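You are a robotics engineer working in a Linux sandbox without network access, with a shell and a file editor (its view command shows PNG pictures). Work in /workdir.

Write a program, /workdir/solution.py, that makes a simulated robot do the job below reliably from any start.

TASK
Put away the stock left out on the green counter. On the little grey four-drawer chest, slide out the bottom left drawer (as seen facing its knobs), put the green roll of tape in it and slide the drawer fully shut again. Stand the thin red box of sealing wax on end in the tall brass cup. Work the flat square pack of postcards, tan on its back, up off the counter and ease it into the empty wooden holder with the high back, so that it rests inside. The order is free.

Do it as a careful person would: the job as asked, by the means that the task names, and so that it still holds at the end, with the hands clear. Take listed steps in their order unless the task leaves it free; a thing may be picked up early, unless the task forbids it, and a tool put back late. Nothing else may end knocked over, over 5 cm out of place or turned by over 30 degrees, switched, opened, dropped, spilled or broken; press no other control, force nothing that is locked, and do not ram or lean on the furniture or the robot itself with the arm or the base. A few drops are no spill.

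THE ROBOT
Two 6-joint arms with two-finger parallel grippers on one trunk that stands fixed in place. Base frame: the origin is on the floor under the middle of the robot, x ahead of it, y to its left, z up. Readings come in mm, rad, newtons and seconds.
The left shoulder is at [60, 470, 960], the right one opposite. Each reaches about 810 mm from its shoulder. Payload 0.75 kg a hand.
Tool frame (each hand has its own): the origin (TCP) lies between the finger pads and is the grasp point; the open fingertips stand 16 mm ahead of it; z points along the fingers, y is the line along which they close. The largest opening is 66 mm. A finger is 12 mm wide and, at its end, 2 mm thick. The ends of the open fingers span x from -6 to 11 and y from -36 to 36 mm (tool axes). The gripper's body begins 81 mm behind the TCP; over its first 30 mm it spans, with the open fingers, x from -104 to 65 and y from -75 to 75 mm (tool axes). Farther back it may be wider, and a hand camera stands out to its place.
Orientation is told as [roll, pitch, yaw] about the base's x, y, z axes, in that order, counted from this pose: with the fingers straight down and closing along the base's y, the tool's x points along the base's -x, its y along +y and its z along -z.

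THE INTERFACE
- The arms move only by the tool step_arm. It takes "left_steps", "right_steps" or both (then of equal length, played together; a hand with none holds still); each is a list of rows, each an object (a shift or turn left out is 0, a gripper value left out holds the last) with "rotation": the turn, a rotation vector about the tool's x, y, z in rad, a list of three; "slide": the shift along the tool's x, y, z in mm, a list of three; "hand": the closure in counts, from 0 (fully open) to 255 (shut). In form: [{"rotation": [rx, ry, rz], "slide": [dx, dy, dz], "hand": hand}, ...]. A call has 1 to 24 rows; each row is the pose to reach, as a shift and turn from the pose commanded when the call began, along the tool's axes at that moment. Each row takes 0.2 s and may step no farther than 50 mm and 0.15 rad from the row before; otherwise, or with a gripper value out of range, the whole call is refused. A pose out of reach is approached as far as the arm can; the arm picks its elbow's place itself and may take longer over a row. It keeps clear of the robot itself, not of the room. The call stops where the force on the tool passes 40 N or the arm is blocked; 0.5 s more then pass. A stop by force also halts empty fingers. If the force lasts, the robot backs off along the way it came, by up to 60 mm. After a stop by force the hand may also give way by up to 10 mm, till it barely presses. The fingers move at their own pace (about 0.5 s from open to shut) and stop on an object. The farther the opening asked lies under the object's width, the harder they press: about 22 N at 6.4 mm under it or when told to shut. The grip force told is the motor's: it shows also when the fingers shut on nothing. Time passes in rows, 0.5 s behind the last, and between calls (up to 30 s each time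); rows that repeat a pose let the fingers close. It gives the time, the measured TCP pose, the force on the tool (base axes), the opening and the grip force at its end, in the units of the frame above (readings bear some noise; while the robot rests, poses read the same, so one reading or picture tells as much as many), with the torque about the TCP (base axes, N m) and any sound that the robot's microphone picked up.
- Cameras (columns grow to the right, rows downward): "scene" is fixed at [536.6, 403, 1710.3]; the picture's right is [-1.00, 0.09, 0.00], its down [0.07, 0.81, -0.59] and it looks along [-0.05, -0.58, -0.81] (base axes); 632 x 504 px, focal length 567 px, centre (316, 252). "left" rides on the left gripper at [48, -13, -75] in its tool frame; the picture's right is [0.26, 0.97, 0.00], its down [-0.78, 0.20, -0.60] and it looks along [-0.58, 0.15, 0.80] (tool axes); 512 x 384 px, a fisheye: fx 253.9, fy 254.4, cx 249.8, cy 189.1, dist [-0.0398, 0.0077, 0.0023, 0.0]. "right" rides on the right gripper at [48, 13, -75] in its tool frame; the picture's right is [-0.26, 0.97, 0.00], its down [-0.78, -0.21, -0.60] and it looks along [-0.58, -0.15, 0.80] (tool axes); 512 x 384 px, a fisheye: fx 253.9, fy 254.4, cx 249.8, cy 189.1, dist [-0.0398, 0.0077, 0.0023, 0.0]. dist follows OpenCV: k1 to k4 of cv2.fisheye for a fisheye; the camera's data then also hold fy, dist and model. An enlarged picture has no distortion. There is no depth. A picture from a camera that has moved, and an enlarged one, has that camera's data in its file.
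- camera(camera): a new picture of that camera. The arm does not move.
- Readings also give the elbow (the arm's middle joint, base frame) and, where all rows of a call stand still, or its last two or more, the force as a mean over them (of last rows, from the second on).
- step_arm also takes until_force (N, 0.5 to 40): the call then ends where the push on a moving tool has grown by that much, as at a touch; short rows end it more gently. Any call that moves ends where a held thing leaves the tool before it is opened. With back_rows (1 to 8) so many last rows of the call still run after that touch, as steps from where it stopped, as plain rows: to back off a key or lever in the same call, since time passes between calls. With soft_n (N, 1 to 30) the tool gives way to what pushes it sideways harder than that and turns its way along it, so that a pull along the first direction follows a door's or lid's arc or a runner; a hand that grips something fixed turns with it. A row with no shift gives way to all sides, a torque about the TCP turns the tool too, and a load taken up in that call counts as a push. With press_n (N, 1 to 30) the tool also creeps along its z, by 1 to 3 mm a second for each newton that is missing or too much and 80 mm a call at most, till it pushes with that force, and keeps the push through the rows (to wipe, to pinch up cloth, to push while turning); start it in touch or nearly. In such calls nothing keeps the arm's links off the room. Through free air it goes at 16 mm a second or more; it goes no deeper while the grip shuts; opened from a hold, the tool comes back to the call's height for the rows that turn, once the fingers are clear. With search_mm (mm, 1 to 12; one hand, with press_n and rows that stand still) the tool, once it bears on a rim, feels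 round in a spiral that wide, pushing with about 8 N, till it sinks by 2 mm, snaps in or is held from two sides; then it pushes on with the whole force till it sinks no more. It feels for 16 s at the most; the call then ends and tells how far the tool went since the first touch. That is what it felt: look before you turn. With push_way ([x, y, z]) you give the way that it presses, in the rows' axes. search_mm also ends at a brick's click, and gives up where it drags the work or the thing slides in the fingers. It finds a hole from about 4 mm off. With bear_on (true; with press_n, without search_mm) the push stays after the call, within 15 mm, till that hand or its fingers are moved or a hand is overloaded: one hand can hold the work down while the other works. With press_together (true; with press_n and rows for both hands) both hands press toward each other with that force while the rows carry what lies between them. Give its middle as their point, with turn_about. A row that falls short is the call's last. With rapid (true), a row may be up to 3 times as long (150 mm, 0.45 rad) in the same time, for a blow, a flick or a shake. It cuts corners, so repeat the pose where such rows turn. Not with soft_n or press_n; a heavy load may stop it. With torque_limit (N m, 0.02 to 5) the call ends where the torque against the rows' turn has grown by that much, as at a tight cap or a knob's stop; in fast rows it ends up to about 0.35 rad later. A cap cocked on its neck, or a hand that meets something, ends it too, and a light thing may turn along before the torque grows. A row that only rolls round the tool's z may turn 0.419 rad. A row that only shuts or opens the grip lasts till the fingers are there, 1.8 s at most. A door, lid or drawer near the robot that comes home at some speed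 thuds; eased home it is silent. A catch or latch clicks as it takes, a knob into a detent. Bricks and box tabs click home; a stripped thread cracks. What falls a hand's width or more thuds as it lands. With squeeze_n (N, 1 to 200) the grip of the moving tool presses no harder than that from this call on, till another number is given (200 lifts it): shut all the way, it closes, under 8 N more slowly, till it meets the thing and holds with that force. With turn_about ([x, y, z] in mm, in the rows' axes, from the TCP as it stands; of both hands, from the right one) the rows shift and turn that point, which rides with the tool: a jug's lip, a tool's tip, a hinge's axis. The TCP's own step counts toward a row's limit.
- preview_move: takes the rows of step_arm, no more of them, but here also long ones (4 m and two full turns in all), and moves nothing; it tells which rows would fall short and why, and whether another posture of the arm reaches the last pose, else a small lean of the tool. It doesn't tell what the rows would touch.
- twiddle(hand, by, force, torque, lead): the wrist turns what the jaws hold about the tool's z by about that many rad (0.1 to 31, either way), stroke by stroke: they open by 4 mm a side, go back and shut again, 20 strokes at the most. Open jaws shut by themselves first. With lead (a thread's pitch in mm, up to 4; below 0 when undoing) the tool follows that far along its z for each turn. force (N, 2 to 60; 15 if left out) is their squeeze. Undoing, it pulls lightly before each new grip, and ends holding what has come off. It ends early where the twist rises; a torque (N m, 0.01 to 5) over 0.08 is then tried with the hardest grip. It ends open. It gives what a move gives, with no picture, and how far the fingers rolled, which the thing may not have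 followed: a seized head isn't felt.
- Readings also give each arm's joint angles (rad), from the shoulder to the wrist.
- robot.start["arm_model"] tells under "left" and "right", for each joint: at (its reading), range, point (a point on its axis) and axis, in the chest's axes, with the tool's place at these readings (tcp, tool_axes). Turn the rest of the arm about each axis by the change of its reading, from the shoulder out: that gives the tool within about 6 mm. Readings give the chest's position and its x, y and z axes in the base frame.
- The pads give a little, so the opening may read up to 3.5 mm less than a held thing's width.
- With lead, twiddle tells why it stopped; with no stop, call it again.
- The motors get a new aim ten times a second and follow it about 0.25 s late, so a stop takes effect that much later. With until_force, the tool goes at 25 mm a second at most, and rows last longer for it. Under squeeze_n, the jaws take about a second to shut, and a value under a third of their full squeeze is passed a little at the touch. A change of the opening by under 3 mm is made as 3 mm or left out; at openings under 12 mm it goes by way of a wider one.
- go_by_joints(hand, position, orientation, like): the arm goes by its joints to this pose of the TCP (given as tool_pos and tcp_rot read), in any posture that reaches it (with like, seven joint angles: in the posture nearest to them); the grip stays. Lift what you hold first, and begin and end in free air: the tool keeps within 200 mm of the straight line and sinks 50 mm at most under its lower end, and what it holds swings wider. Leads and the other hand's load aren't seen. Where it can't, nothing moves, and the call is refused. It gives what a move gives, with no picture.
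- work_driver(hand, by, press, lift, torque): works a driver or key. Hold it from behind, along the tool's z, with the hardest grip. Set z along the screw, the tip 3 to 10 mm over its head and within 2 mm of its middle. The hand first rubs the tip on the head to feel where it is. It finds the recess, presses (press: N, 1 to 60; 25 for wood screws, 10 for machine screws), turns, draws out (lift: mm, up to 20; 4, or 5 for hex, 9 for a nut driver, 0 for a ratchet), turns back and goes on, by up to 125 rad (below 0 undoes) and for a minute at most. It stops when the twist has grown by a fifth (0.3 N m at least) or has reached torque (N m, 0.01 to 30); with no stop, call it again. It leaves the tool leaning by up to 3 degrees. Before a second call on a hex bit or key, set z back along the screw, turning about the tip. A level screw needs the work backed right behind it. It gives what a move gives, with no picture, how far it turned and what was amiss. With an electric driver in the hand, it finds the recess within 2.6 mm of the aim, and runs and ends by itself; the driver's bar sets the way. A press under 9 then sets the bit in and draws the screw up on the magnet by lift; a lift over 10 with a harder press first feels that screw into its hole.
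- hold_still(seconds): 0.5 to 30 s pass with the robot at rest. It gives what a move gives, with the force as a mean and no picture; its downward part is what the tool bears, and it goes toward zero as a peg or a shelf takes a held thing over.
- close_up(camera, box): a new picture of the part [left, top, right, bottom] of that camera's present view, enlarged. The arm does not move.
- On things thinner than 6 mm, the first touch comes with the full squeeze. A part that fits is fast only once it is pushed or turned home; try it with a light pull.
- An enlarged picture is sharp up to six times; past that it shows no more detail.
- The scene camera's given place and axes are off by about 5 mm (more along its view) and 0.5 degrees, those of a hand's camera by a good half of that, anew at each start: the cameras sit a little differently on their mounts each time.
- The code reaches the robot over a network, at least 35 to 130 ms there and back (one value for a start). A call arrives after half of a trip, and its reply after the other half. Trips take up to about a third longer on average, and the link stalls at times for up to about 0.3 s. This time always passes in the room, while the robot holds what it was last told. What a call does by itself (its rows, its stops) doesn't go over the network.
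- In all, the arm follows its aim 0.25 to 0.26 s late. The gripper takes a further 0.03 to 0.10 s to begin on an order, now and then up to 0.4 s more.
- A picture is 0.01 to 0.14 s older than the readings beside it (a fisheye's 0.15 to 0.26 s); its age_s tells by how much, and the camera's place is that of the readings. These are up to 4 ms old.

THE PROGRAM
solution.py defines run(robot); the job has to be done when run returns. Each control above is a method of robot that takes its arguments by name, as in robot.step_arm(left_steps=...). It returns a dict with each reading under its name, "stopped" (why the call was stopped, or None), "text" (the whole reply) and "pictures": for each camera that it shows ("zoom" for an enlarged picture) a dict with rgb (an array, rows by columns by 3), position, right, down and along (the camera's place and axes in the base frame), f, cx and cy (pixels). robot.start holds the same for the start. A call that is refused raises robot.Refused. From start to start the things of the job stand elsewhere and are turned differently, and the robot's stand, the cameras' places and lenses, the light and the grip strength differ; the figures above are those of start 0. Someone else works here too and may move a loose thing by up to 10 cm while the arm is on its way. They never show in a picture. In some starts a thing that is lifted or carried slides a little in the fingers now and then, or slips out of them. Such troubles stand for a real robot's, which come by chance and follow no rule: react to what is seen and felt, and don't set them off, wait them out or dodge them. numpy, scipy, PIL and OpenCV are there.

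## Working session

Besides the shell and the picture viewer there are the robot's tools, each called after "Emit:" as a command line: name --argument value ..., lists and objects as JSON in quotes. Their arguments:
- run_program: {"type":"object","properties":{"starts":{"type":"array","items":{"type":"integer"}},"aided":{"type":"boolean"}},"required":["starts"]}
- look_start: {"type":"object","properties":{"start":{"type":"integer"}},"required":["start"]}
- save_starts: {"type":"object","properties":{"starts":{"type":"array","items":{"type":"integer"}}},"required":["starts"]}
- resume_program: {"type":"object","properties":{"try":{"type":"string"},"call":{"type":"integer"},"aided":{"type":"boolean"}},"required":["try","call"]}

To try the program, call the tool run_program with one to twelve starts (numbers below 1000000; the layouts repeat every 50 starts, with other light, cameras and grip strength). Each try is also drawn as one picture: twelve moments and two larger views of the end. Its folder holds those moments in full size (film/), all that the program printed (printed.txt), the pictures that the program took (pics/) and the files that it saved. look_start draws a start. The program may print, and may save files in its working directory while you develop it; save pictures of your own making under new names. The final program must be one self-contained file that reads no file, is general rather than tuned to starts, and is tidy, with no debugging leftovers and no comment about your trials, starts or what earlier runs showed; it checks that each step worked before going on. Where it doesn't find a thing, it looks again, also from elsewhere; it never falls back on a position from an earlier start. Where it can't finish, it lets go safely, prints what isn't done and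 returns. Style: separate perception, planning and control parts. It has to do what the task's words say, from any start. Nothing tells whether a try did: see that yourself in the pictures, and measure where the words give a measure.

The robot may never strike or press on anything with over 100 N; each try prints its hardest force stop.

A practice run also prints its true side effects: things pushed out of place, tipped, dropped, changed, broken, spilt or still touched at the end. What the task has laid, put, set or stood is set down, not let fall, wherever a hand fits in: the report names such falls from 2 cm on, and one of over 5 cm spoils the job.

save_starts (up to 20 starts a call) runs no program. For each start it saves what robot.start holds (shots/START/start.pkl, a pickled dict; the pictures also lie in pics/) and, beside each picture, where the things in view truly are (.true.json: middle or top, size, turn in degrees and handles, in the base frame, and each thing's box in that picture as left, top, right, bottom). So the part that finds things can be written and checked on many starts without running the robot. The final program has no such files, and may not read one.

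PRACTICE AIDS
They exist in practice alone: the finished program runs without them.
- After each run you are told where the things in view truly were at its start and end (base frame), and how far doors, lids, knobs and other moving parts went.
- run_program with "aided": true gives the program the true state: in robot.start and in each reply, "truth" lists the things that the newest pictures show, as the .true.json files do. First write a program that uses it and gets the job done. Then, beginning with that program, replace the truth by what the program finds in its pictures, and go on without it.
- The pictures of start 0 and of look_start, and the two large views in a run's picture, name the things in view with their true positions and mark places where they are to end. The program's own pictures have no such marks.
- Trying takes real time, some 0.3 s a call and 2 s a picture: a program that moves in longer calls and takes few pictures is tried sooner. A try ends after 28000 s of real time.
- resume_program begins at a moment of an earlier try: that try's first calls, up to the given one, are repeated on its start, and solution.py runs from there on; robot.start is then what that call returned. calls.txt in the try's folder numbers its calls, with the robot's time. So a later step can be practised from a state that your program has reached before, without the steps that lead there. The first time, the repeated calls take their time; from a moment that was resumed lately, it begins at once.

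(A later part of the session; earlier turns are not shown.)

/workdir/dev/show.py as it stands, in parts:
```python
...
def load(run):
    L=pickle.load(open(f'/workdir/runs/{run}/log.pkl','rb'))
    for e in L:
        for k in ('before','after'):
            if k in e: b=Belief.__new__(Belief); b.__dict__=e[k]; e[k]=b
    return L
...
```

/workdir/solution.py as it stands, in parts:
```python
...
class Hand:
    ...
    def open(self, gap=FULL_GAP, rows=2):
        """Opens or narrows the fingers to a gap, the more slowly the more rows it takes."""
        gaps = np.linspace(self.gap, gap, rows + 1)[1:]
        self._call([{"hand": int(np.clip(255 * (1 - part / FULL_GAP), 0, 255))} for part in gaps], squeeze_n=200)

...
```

Emit:
run_program --starts '[8]' --aided true

```text
start 8: the program ran to its end; ended at 264 s after 148 calls; force stops 0; side effects: none; picture: runs/011_start8/film.png
truly, at the start (base frame, mm): third small drawer middle [647.0, -32.0, 888.0], slid to 0.0 (shut 0.0, open 50.0); washi tape roll middle [473.0, 156.0, 867.0], turned -156.0 degrees; third small drawer tray top [647.0, -32.0, 868.0], turned -90.0 degrees; sealing wax box middle [445.0, 97.0, 883.0], turned -88.0 degrees; postcard pack middle [362.0, -209.0, 863.0], turned -90.0 degrees; postcard box top [575.0, -220.0, 865.0], turned -1.0 degrees; brass cup middle [575.0, 146.0, 910.0], turned -40.0 degrees; cash key middle [551.0, 347.0, 965.0], slid to -0.0 (shut 0.0, open 3.0); postcard box middle [575.0, -220.0, 901.0], turned -1.0 degrees; second small drawer middle [647.0, -108.0, 953.0], slid to 0.0 (shut 0.0, open 50.0); three key middle [551.0, 392.0, 965.0], slid to -0.0 (shut 0.0, open 3.0); add key middle [593.0, 347.0, 965.0], slid to -0.0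 (shut 0.0, open 3.0); first small drawer middle [647.0, -32.0, 953.0], slid to 0.0 (shut 0.0, open 50.0); small drawer chest middle [650.0, -70.0, 927.0], turned -90.0 degrees
truly, at the end (base frame, mm): third small drawer middle [646.0, -32.0, 888.0], slid to -0.0 (shut 0.0, open 50.0); washi tape roll middle [658.0, -40.0, 890.0], turned 81.0 degrees; sealing wax box middle [572.0, 146.0, 918.0], turned 44.0 degrees; postcard pack middle [573.0, -186.0, 916.0], turned -1.0 degrees; postcard box top [575.0, -220.0, 865.0], turned -1.0 degrees; cash key middle [551.0, 347.0, 965.0], slid to -0.0 (shut 0.0, open 3.0); zero key middle [509.0, 470.0, 965.0], slid to -0.0 (shut 0.0, open 3.0); three key middle [551.0, 392.0, 965.0], slid to -0.0 (shut 0.0, open 3.0); two key middle [551.0, 431.0, 965.0], slid to -0.0 (shut 0.0, open 3.0); add key middle [593.0, 347.0, 965.0], slid to -0.0 (shut 0.0, open 3.0); one key middle [551.0, 470.0, 965.0], slid to -0.0 (shut 0.0, open 3.0); six key middle [593.0, 392.0, 965.0], slid to -0.0 (shut 0.0, open 3.0); five key middle [593.0, 431.0, 965.0], slid to -0.0 (shut 0.0, open 3.0); cash drawer middle [533.0, 469.0, 889.0], slid to 0.0 (shut 0.0, open 170.0); postcard box middle [575.0, -220.0, 901.0], turned -1.0 degrees; four key middle [593.0, 470.0, 965.0], slid to -0.0 (shut 0.0, open 3.0)
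truly, parts that move: third small drawer slides from 0 (shut) to 50 (open) mm: 0 at the start, 0 to 50 on the way, -0 at the end; cash key slides from 0 (shut) to 3 (open) mm: -0 at the start, -0 to -0 on the way, -0 at the end; second small drawer slides from 0 (shut) to 50 (open) mm: 0 at the start, 0 to 0 on the way, 0 at the end; three key slides from 0 (shut) to 3 (open) mm: -0 at the start, -0 to -0 on the way, -0 at the end; add key slides from 0 (shut) to 3 (open) mm: -0 at the start, -0 to -0 on the way, -0 at the end; first small drawer slides from 0 (shut) to 50 (open) mm: 0 at the start, 0 to 0 on the way, 0 at the end; fourth small drawer slides from 0 (shut) to 50 (open) mm: 0 at the start, 0 to 0 on the way, 0 at the end; clear key slides from 0 (shut) to 3 (open) mm: -0 at the start, -0 to -0 on the way, -0 at the end
```

View /workdir/runs/011_start8/film.png

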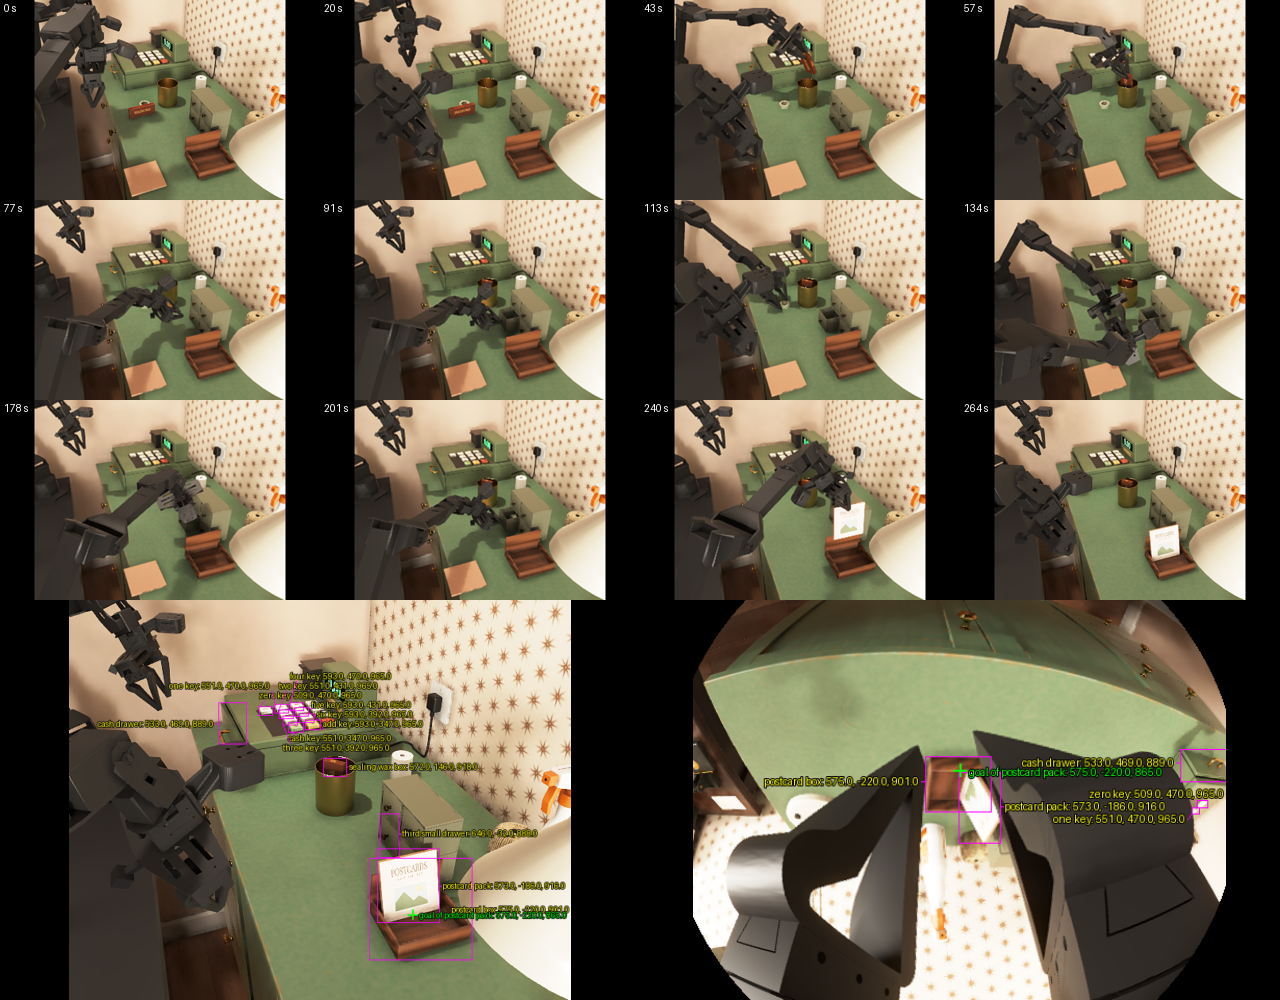

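```bash
cd /workdir; sed -n '38,400p' runs/011_start8/out.txt | cut -c1-200 | grep -v '^== insist\|^== find\|^== holding' | sed 's/ q \[[^]]*\]//; s/  */ /g' | cut -c1-175; ls runs/011_start8; cat runs/011_start8/printed.txt
```

```text
== lower left cup (call 18)
PLAN stand the wax in the cup: 112 [-12, 1, 0, 0, 7] 0.6s
 l 20 rows 18 to [ 559.5 159.4 1092.3] err [-1.7 1.7 2.7] F [-4. 2. -8.] gap 13.0 
== check_load left (call 20)
look 9 call 22 take_in ['left', 'scene'] 0.7s {} ch[-2,3,1] ho[-2,1,0] pa[-3,1,1] wa[-5,5,-3] cu[-3,4,0] ta[-4,4,0]
look 10 call 22 locate ['left', 'scene'] 0.1s ('wax', 1, 0.22, '[-22.9 -0.5 41.3 1. ]') ch[-2,3,1] ho[-2,1,0] pa[-3,1,1] wa[-4,4,-1] cu[-3,4,0] ta[-4,4,0]
PLAN stand the wax in the cup: 114 [-16, 0, 0, 0, 8] 0.5s
 l 23 rows 1 to [ 557.1 160.5 1090.7] err [-0.3 1.2 -1.7] F [-15. 7. -8.] gap 13.0 
look 11 call 24 take_in ['left'] 0.1s {} ch[-2,3,1] ho[-2,1,0] pa[-3,1,1] wa[-4,4,3] cu[-3,4,0] ta[-4,4,0]
 l 25 rows 8 to [ 560. 158.8 1058.7] err [-1.6 -0.3 -7.3] F [-14. 9. -5.] gap 13.0 
 l 26 rows 1 to [ 560. 158.8 1058.7] err [ 0.5 0.7 -3.9] F [ 7. -4. -4.] gap 13.0 
 l 27 rows 1 to [ 560. 158.8 1058.7] err [-0.2 0.4 -0.9] F [11. -5. -3.] gap 13.0 
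look 12 call 28 take_in ['left'] 0.2s {'cup': -0.02} ch[-2,2,1] ho[-2,1,0] pa[-3,1,1] wa[-3,4,0] cu[-3,4,0] ta[-4,4,0]
 l 29 rows 8 to [ 563. 156.6 1028.2] err [0.8 0.4 1.3] F [-0. 0. 4.] gap 13.0 
look 13 call 30 take_in ['left'] 0.1s {} ch[-2,2,1] ho[-2,1,0] pa[-3,1,1] wa[-4,4,1] cu[-4,4,0] ta[-4,4,0]
 l 31 rows 9 to [565.1 155.9 997. ] err [-0.1 0.3 -1.3] F [-9. 5. -1.] gap 13.0 
look 14 call 32 take_in ['left'] 0.2s {} ch[-2,2,1] ho[-2,1,0] pa[-3,0,1] wa[-3,3,1] cu[-3,4,0] ta[-4,3,0]
 l 33 rows 8 to [567.9 153.2 965.9] err [-0.5 1.3 0. ] F [-17. 9. -2.] gap 13.0 
== let_go left 23.0 (call 33)
== open 23.0 (call 33)
 gap 24.0
== withdraw left (call 34)
 l 35 rows 9 to [ 566.9 153.5 1012.4] err [-1.2 1. -0.8] F [ 0. -1. -8.] gap 24.0 touch
look 15 call 37 take_in ['left', 'scene'] 0.7s {} ch[-3,1,1] ho[-3,-1,0] pa[-4,-1,1] wa[2,10,-3] cu[-4,3,0] ta[-5,2,0]
look 16 call 37 locate ['left', 'scene'] 0.1s ('wax', 1, 0.43, '[572. 156.9 911.2 1. ]') ch[-3,0,1] ho[-3,-1,0] pa[-4,-1,1] wa[0,11,-7] cu[-4,2,0] ta[-5,2,0]
== stow_tape (call 37)
== slide_drawer 50.0 (call 37)
PLAN take the knob: 116 ['right', 0, 33] 0.5s
== rest left (call 37)
PLAN rest the arm: 160 [260, 290, 1100] 0.0s
 l 38 rows 20 to [ 260.3 289.3 1100.7] err [0.2 1.4 5.1] F [ 7. -7. 5.] gap 24.0 
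== reach drawer right (call 38)
== open 26.0 (call 38)
 gap 26.0
 r 40 rows 23 to [544.6 -31.8 935.7] err [-0.3 2.2 -1. ] F [-13. -20. 1.] gap 26.0 
look 17 call 42 take_in ['right', 'scene'] 0.4s {} ch[-3,1,1] ho[-3,0,0] pa[-4,0,1] wa[0,11,-7] cu[-4,3,0] ta[-5,2,0]
 r 43 rows 7 to [576.3 -30. 914.2] err [-0.1 2.8 -0.6] F [-17. -22. 1.] gap 26.0 
look 18 call 44 take_in ['right'] 0.2s {} ch[-2,2,1] ho[-2,0,0] pa[-3,0,1] wa[0,12,-7] cu[-3,3,0] ta[-4,3,0]
 r 45 rows 5 to [595.2 -29.2 904.2] err [ 0.2 -1.3 -0.9] F [-19. -23. 2.] gap 26.0 
look 19 call 46 take_in ['right'] 0.1s {} ch[-3,1,1] ho[-3,0,0] pa[-4,0,1] wa[0,12,-7] cu[-4,3,0] ta[-4,3,0]
 r 47 rows 1 to [594.4 -29.8 904.2] err [-1.2 1.2 -1.6] F [15. 19. -6.] gap 26.0 
 r 48 rows 1 to [594.4 -29.8 904.2] err [-0.2 0.3 -0.2] F [ 9. 13. -0.] gap 26.0 
== grip right right (call 48)
== shut 10 (call 48)
 gap 11.2
 r 50 rows 18 to [542.7 -30.1 904.2] err [ 1.9 -0.5 -0.3] F [17. 21. -6.] gap 11.2 touch
== open 26.0 (call 50)
 gap 26.2
 r 52 rows 5 to [505.1 -29.6 928.3] err [ 0. 0.6 -0. ] F [13. 19. -5.] gap 26.2 touch
look 20 call 54 take_in ['right', 'scene'] 0.6s {} ch[-3,2,1] ho[-3,0,0] pa[-4,0,1] wa[0,12,-7] cu[-4,3,0] ta[-5,3,0]
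look 21 call 54 locate ['right', 'scene'] 0.1s ('drawer', 1, 0.42, '[-85.8 38.1 -0.1 1. ]') ch[-3,2,1] ho[-3,0,0] pa[-4,0,1] wa[0,12,-7] cu[-4,3,0] ta[-4,3,0]
== rest right (call 54)
PLAN rest the arm: 160 [260, 290, 1100] 0.0s
 r 55 rows 21 to [ 260. -288.9 1102.1] err [ 2.8 -0.7 1.5] F [ 6. 10. 6.] gap 26.2 
PLAN take the tape: 112 ['left', 0, 55] 0.7s
== pick tape left (call 55)
== take tape left (call 55)
== reach tape left (call 55)
== open 66.0 (call 55)
 gap 66.0
 l 57 rows 12 to [437.7 182.4 928.9] err [-0.2 1.5 0.9] F [-3. 1. 5.] gap 66.0 
look 22 call 59 take_in ['left', 'scene'] 0.8s {} ch[-2,1,1] ho[-3,0,0] pa[-3,0,1] wa[0,12,-7] cu[-3,3,0] ta[-4,3,0]
 l 60 rows 7 to [455.1 169.3 896.3] err [-1.6 1.5 -0.7] F [-10. 7. 2.] gap 66.0 
look 23 call 61 take_in ['left'] 0.3s {} ch[-2,1,1] ho[-2,-1,0] pa[-3,-1,1] wa[1,11,-7] cu[-3,3,0] ta[-4,2,0]
 l 62 rows 5 to [464.5 162.6 880.9] err [-0.9 0.4 -1.5] F [-11. 8. 2.] gap 66.0 
 l 63 rows 1 to [464.8 162.3 880.3] err [ 0.3 -0.8 0.7] F [ 1. -0. -1.] gap 66.0 
look 24 call 64 take_in ['left'] 0.4s {} ch[-2,1,1] ho[-2,-1,0] pa[-3,-1,1] wa[1,11,-7] cu[-3,3,0] ta[-4,2,0]
 l 65 rows 1 to [463.6 162.2 881.3] err [ 2.3 -1.1 4.5] F [12. -8. -6.] gap 66.0 
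 l 66 rows 1 to [463.6 162.2 881.3] err [0.2 0.3 0.6] F [ 3. -1. 6.] gap 66.0 
== grip left left (call 66)
== shut 200 (call 66)
 gap 42.2
 l 68 rows 6 to [463.1 161.8 915.9] err [-0.8 -0.1 -2.4] F [ 0. 0. -9.] gap 42.2 touch
== check_load left (call 68)
look 25 call 70 take_in ['left', 'scene'] 0.8s {} ch[-2,1,1] ho[-2,-1,0] pa[-3,0,1] wa[1,11,-7] cu[-3,3,0] ta[-3,2,0]
look 26 call 70 locate ['left', 'scene'] 0.1s ('tape', 1, 0.39, '[ 0.5 -0.2 11.6 1. ]') ch[-2,1,1] ho[-2,-1,0] pa[-3,0,1] wa[1,11,-7] cu[-3,3,0] ta[-3,2,0]
PLAN hand the tape over: 129 [90, 0, 131, -46, 57, 83, 24, 27] 5.2s
 l 71 rows 14 to [459. -43.1 917.4] err [-2.5 -0.2 -2.9] F [-12. 11. 5.] gap 42.1 
== check_load left (call 71)
look 27 call 73 take_in ['left', 'scene'] 0.7s {} ch[-2,1,1] ho[-2,-1,0] pa[-3,0,0] wa[0,12,-7] cu[-3,3,0] ta[-5,4,0]
look 28 call 73 locate ['left', 'scene'] 0.1s ('tape', 1, 0.42, '[ 0.4 -0.2 13. 1. ]') ch[-2,1,1] ho[-2,0,0] pa[-3,0,0] wa[1,12,-7] cu[-3,3,0] ta[-5,2,-1]
== take tape right (call 73)
== reach tape right (call 73)
== open 40 (call 73)
 gap 40.6
 r 75 rows 17 to [ 435.5 -131.1 946. ] err [-2.1 -0.1 -2.4] F [0. 1. 6.] gap 40.6 
look 29 call 77 take_in ['right', 'scene'] 0.5s {} ch[-2,2,1] ho[-2,0,0] pa[-3,0,0] wa[1,12,-7] cu[-3,3,0] ta[-3,2,0]
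 r 78 rows 7 to [448.4 -97.5 928.8] err [ 0.4 -0.7 -0.7] F [-11. -9. 4.] gap 40.6 
look 30 call 79 take_in ['right'] 0.2s {} ch[-1,2,1] ho[-1,1,0] pa[-2,1,0] wa[1,13,-7] cu[-2,4,0] ta[-3,3,-1]
 r 80 rows 6 to [454.8 -77.3 920.1] err [-0.7 -0. -1.6] F [-11. -9. 5.] gap 40.6 
 r 81 rows 1 to [454.7 -77.5 920.1] err [ 0.6 -0.4 -0.5] F [ 4. 3. -2.] gap 40.6 
look 31 call 82 take_in ['right'] 0.1s {} ch[-1,2,1] ho[-1,1,0] pa[-2,1,0] wa[1,13,-7] cu[-2,4,0] ta[-3,2,0]
 r 83 rows 1 to [453.8 -78.9 921.4] err [-1.1 0.3 -0.1] F [12. 10. -6.] gap 40.6 
== grip right right (call 83)
== shut 200 (call 83)
 gap 14.2
== open (call 84)
 gap 66.0
 l 86 rows 5 to [451.7 0.7 934.8] err [ 0.8 0.2 -0.8] F [ 14. -12. -6.] gap 66.0 
== rest left (call 86)
PLAN rest the arm: 160 [260, 290, 1100] 0.1s
 l 87 rows 21 to [ 258.6 291.2 1101.5] err [0.4 0.3 2.5] F [ 8. -8. 7.] gap 66.0 
== check_load right (call 87)
look 32 call 89 take_in ['right', 'scene'] 0.7s {} ch[-1,2,1] ho[-1,1,0] pa[-2,1,0] wa[1,13,-7] cu[-2,4,0] ta[-4,2,-1]
look 33 call 89 locate ['right', 'scene'] 0.1s ('tape', 1, 0.17, '[ 3.2 -0.1 26.1 1. ]') ch[-1,2,1] ho[-1,1,0] pa[-2,1,0] wa[1,13,-7] cu[-2,4,0] ta[-4,2,-1]
== lower right drawer (call 89)
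PLAN put the tape into the drawer: 14 [135, 27, -5, 34, 59, -7, -12, 56] 11.0s
 r 90 rows 22 to [562. -40.9 976.1] err [-2.4 -2.1 -0.5] F [-23. -23. -7.] gap 14.2 
== check_load right (call 90)
look 34 call 92 take_in ['right', 'scene'] 0.5s {} ch[-2,2,1] ho[-2,0,0] pa[-3,1,0] wa[1,12,-7] cu[-3,4,0] ta[-4,2,4]
look 35 call 92 locate ['right', 'scene'] 0.1s ('tape', 1, 0.18, '[ 3.9 -0.1 23.3 1. ]') ch[-2,2,1] ho[-2,0,0] pa[-3,1,0] wa[1,12,-7] cu[-3,4,0] ta[-4,2,5]
PLAN put the tape into the drawer: 11 [135, 28, -6, 36, 57, -5, 1, 53] 11.0s
 r 93 rows 4 to [559.1 -47.3 971.5] err [-2.1 -1.3 0.5] F [4. 5. 7.] gap 14.2 
look 36 call 94 take_in ['right'] 0.2s {} ch[-2,2,1] ho[-2,1,0] pa[-3,1,0] wa[1,12,-7] cu[-3,4,0] ta[-5,2,6]
 r 95 rows 13 to [586.2 -45.6 931.9] err [-1.1 -0.3 0.9] F [-19. -15. -2.] gap 14.2 touch
== let_go right 20.2 (call 95)
== open 20.2 (call 95)
 gap 20.2
== withdraw right (call 96)
 r 97 rows 9 to [554.9 -60.2 968.1] err [-0.6 -2. -2.2] F [24. 21. 3.] gap 20.2 touch
look 37 call 99 take_in ['right', 'scene'] 0.2s {} {'tape'} ch[-2,2,1] ho[-2,0,0] pa[-3,1,0] wa[1,12,-7] cu[-3,4,0]
== slide_drawer 0 (call 99)
PLAN take the knob: 116 ['right', 0, 33] 0.5s
== rest left (call 99)
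== reach drawer right (call 99)
== open 26.0 (call 99)
 gap 26.2
 r 101 rows 9 to [494.9 -31.7 937.5] err [-0.6 -2. -0.9] F [2. 4. 4.] gap 26.2 
look 38 call 103 take_in ['right', 'scene'] 0.5s {} {'tape'} ch[-2,2,1] ho[-2,1,0] pa[-3,1,0] wa[1,13,-7] cu[-3,4,0]
 r 104 rows 7 to [527. -30.4 916.6] err [ 1.7 -0.6 0.7] F [-14. -18. 2.] gap 26.2 
look 39 call 105 take_in ['right'] 0.1s {} {'tape'} ch[-2,2,1] ho[-3,0,0] pa[-3,1,0] wa[1,12,-7] cu[-3,3,0]
 r 106 rows 6 to [544.8 -31.1 904.2] err [-0.9 -0.5 -0.3] F [-14. -19. 2.] gap 26.2 
look 40 call 107 take_in ['right'] 0.2s {} {'tape'} ch[-2,2,1] ho[-2,0,0] pa[-3,1,0] wa[1,12,-7] cu[-3,4,0]
 r 108 rows 1 to [545.4 -30.9 904.6] err [-0.7 -0.2 0.4] F [-11. -13. 3.] gap 26.2 
== grip right right (call 108)
== shut 10 (call 108)
 gap 11.2
 r 110 rows 18 to [597.7 -31.1 904.1] err [-3.1 2.2 1.3] F [-19. -21. 3.] gap 11.2 touch
== open 26.0 (call 110)
 gap 26.2
 r 112 rows 5 to [558.5 -30.5 927.5] err [-0.8 -1. -2.2] F [17. 22. -5.] gap 26.2 touch
look 41 call 114 take_in ['right', 'scene'] 0.5s {} {'tape'} ch[-3,2,1] ho[-3,0,0] pa[-3,1,0] wa[1,12,-7] cu[-3,4,0]
look 42 call 114 locate ['right', 'scene'] 0.1s ('drawer', 1, 0.53, '[-35.9 38. 0.1 1. ]') {'tape'} ch[-3,2,1] ho[-3,0,0] pa[-3,1,0] wa[1,12,-7] cu[-3,3,0]
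== stow_pack (call 114)
== inspect holder (call 114)
== rest left (call 114)
PLAN take the pack: 106 ['right', -90, 90, -28, 27, 12, 12] 3.1s
== reach pack right (call 114)
== open 34.472589462752126 (call 114)
 gap 34.2
 r 116 rows 18 to [ 285.9 -180.8 882.1] err [1.3 0.6 0.7] F [1. 4. 6.] gap 34.2 
look 43 call 118 take_in ['right', 'scene'] 0.4s {} {'tape'} ch[-3,2,1] ho[-3,1,0] pa[-4,1,0] wa[1,13,-7] cu[-3,4,0]
 r 119 rows 4 to [ 303. -189.9 873.6] err [0.6 1.2 0.2] F [-1. 5. 5.] gap 34.2 
look 44 call 120 take_in ['right'] 0.8s {'chest': -0.02, 'cup': -0.12} {'cup', 'tape'} ch[-3,2,1] ho[-3,1,0] pa[-4,1,0] wa[1,13,-7]
 r 121 rows 4 to [ 314.2 -195.9 869.8] err [0.4 0.3 0.1] F [0. 4. 6.] gap 34.2 
look 45 call 122 take_in ['right'] 0.3s {'cup': 0.0} {'cup', 'tape'} ch[-3,2,1] ho[-3,1,0] pa[-4,1,0] wa[1,13,-7]
 r 123 rows 1 to [ 315. -195.9 870.3] err [-0.3 0.5 0.4] F [-1. -8. -3.] gap 34.2 
== shut 6 (call 123)
 gap 13.7
look 46 call 126 take_in ['right', 'scene'] 1.9s {'cup': 0.0, 'pack': -0.23} {'pack', 'cup', 'tape'} ch[-3,2,1] ho[-3,1,0] wa[1,13,-7]
 r 127 rows 10 to [ 322.9 -195.8 910.6] err [-0.1 0.4 1.3] F [ 1. 3. -8.] gap 6.5 touch
== shut (call 127)
 gap 5.9
 r 129 rows 5 to [ 323. -194.7 938.6] err [-1.6 -2.5 -0.8] F [ 1. -3. -9.] gap 5.9 touch
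== check_load right (call 129)
look 47 call 131 take_in ['right', 'scene'] 0.8s {'cup': 0.0} {'cup', 'tape'} ch[-3,2,1] ho[-2,1,0] pa[-3,0,0] wa[1,13,-7]
look 48 call 131 locate ['right', 'scene'] 0.1s ('pack', 1, 0.65, '[-12.6 -0.6 48.8 1. ]') {'cup', 'tape'} ch[-2,2,1] ho[-2,1,0] pa[-3,1,0] wa[1,13,-7]
== lower right holder (call 131)
PLAN stand the pack in the holder: 116 [90, 12, 12] 0.4s
 r 132 rows 20 to [ 560. -181.4 1061.9] err [-2.6 0.3 -2.3] F [-22. -17. -10.] gap 5.9 
== check_load right (call 132)
look 49 call 134 take_in ['right', 'scene'] 0.4s {'cup': 0.0} {'cup', 'tape'} ch[-2,2,1] ho[-2,1,0] pa[-2,1,0] wa[1,13,-7]
look 50 call 134 locate ['right', 'scene'] 0.2s ('pack', 1, 0.46, '[-12.7 -0.3 48.2 1. ]') {'cup', 'tape'} ch[-2,2,1] ho[-2,1,0] pa[-2,1,0] wa[1,13,-7]
PLAN stand the pack in the holder: 116 [90, 12, 12] 0.4s
 r 135 rows 1 to [ 559.6 -180.8 1064.5] err [0. 1.6 2.3] F [ 7. 6. -3.] gap 5.9 
look 51 call 136 take_in ['right'] 0.4s {'cup': 0.0} {'cup', 'tape'} ch[-2,2,1] ho[-2,1,0] pa[-1,1,0] wa[1,13,-7]
 r 137 rows 16 to [ 558.9 -180.4 1004.2] err [-1.1 -2.1 3.1] F [18. 16. 5.] gap 5.9 
 r 138 rows 1 to [ 559. -180.7 1004.7] err [-1.4 1.1 -1.3] F [-13. -11. -7.] gap 5.9 
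 r 139 rows 1 to [ 559. -180.8 1004.5] err [-0.7 0.2 -0.5] F [-2. -2. -1.] gap 5.9 
look 52 call 140 take_in ['right'] 0.1s {'cup': 0.0} {'cup', 'tape'} ch[-2,2,1] ho[-2,1,0] pa[-1,2,-1] wa[1,13,-7]
 r 141 rows 10 to [ 558.6 -179.9 964.4] err [-0.2 0.3 0.3] F [ 8. 8. 11.] gap 5.9 touch
PLAN stand the pack in the holder: 116 [90, 12, 12] 0.6s
== let_go right 20.895823858761414 (call 141)
== open 20.895823858761414 (call 141)
 gap 20.8
 r 143 rows 5 to [ 555.9 -172.8 964.2] err [-1.5 -0.4 -2.3] F [-16. -17. -4.] gap 20.8 touch
== withdraw right (call 143)
 r 144 rows 9 to [ 554.4 -150.8 1006.7] err [-0.2 -0.6 -1.7] F [-20. -21. -7.] gap 20.8 touch
look 53 call 146 take_in ['right', 'scene'] 0.4s {'cup': 0.0} {'cup', 'tape'} ch[-2,3,1] ho[-2,1,0] pa[-1,2,-1] wa[1,13,-7]
look 54 call 146 locate ['right', 'scene'] 0.2s ('pack', 1, 0.86, '[ 570.8 -184.4 915.7 1. ]') {'cup', 'tape'} ch[-2,3,1] ho[-2,2,0] pa[-2,2,0] wa[1,13,-7]
== rest left (call 146)
== rest right (call 146)
PLAN rest the arm: 160 [260, 290, 1100] 0.0s
 r 148 rows 24 to [ 258.5 -290.3 1099.3] err [ 0.5 0.6 -0.7] F [6. 8. 8.] gap 20.8 
calls.txt
film
film.png
log.pkl
out.txt
pics
printed.txt
solution.py
```

```bash
cd /workdir; cp solution.py dev/good_011.py; python3 - <<'E'
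import json,glob
for f in sorted(glob.glob('shots/8/pics/*scene*.true.json'))[:1]:
    d=json.load(open(f))
    for t in (d if isinstance(d,list) else d.get('things',d)):
        if any(k in t['name'] for k in ('postcard','cup','third','wax','washi')): print(t)
E
ls runs/011_start8/film
```

```text
{'name': 'third small drawer', 'centre': [647.0, -32.0, 888.0], 'handles': [[604.0, -32.0, 895.0]], 'moves': 'slides', 'axis': [-1.0, 0.0, 0.0], 'now': 0.0, 'shut_open': [0.0, 50.0], 'box': [391, 269, 415, 326]}
{'name': 'washi tape roll', 'centre': [473.0, 156.0, 867.0], 'size': [44.0, 42.0, 15.0], 'yaw': -156.0, 'tilt': 0, 'foot_top_z': [860.0, 875.0], 'box': [264, 253, 290, 266]}
{'name': 'third small drawer tray', 'top': [647.0, -32.0, 868.0], 'size': [60.0, 56.0], 'yaw': -90.0}
{'name': 'sealing wax box', 'centre': [445.0, 97.0, 883.0], 'size': [14.0, 108.0, 46.0], 'yaw': -88.0, 'tilt': 0, 'foot_top_z': [860.0, 906.0], 'box': [236, 258, 304, 300]}
{'name': 'postcard pack', 'centre': [362.0, -209.0, 863.0], 'size': [100.0, 7.0, 105.0], 'yaw': -90.0, 'tilt': 90, 'foot_top_z': [860.0, 867.0], 'box': [224, 404, 333, 496]}
{'name': 'postcard box', 'top': [575.0, -220.0, 865.0], 'size': [110.0, 90.0], 'yaw': -1.0}
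{'name': 'brass cup', 'centre': [575.0, 146.0, 910.0], 'size': [86.0, 86.0, 100.0], 'yaw': -40.0, 'tilt': 0, 'foot_top_z': [860.0, 960.0], 'box': [310, 197, 362, 273]}
{'name': 'postcard box', 'centre': [575.0, -220.0, 901.0], 'size': [125.0, 105.0, 82.0], 'yaw': -1.0, 'tilt': 0, 'foot_top_z': [860.0, 942.0], 'box': [378, 325, 507, 453]}
00_0s.png
01_20s.png
02_43s.png
03_57s.png
04_77s.png
05_91s.png
06_113s.png
07_134s.png
08_178s.png
09_201s.png
10_240s.png
11_264s.png
```

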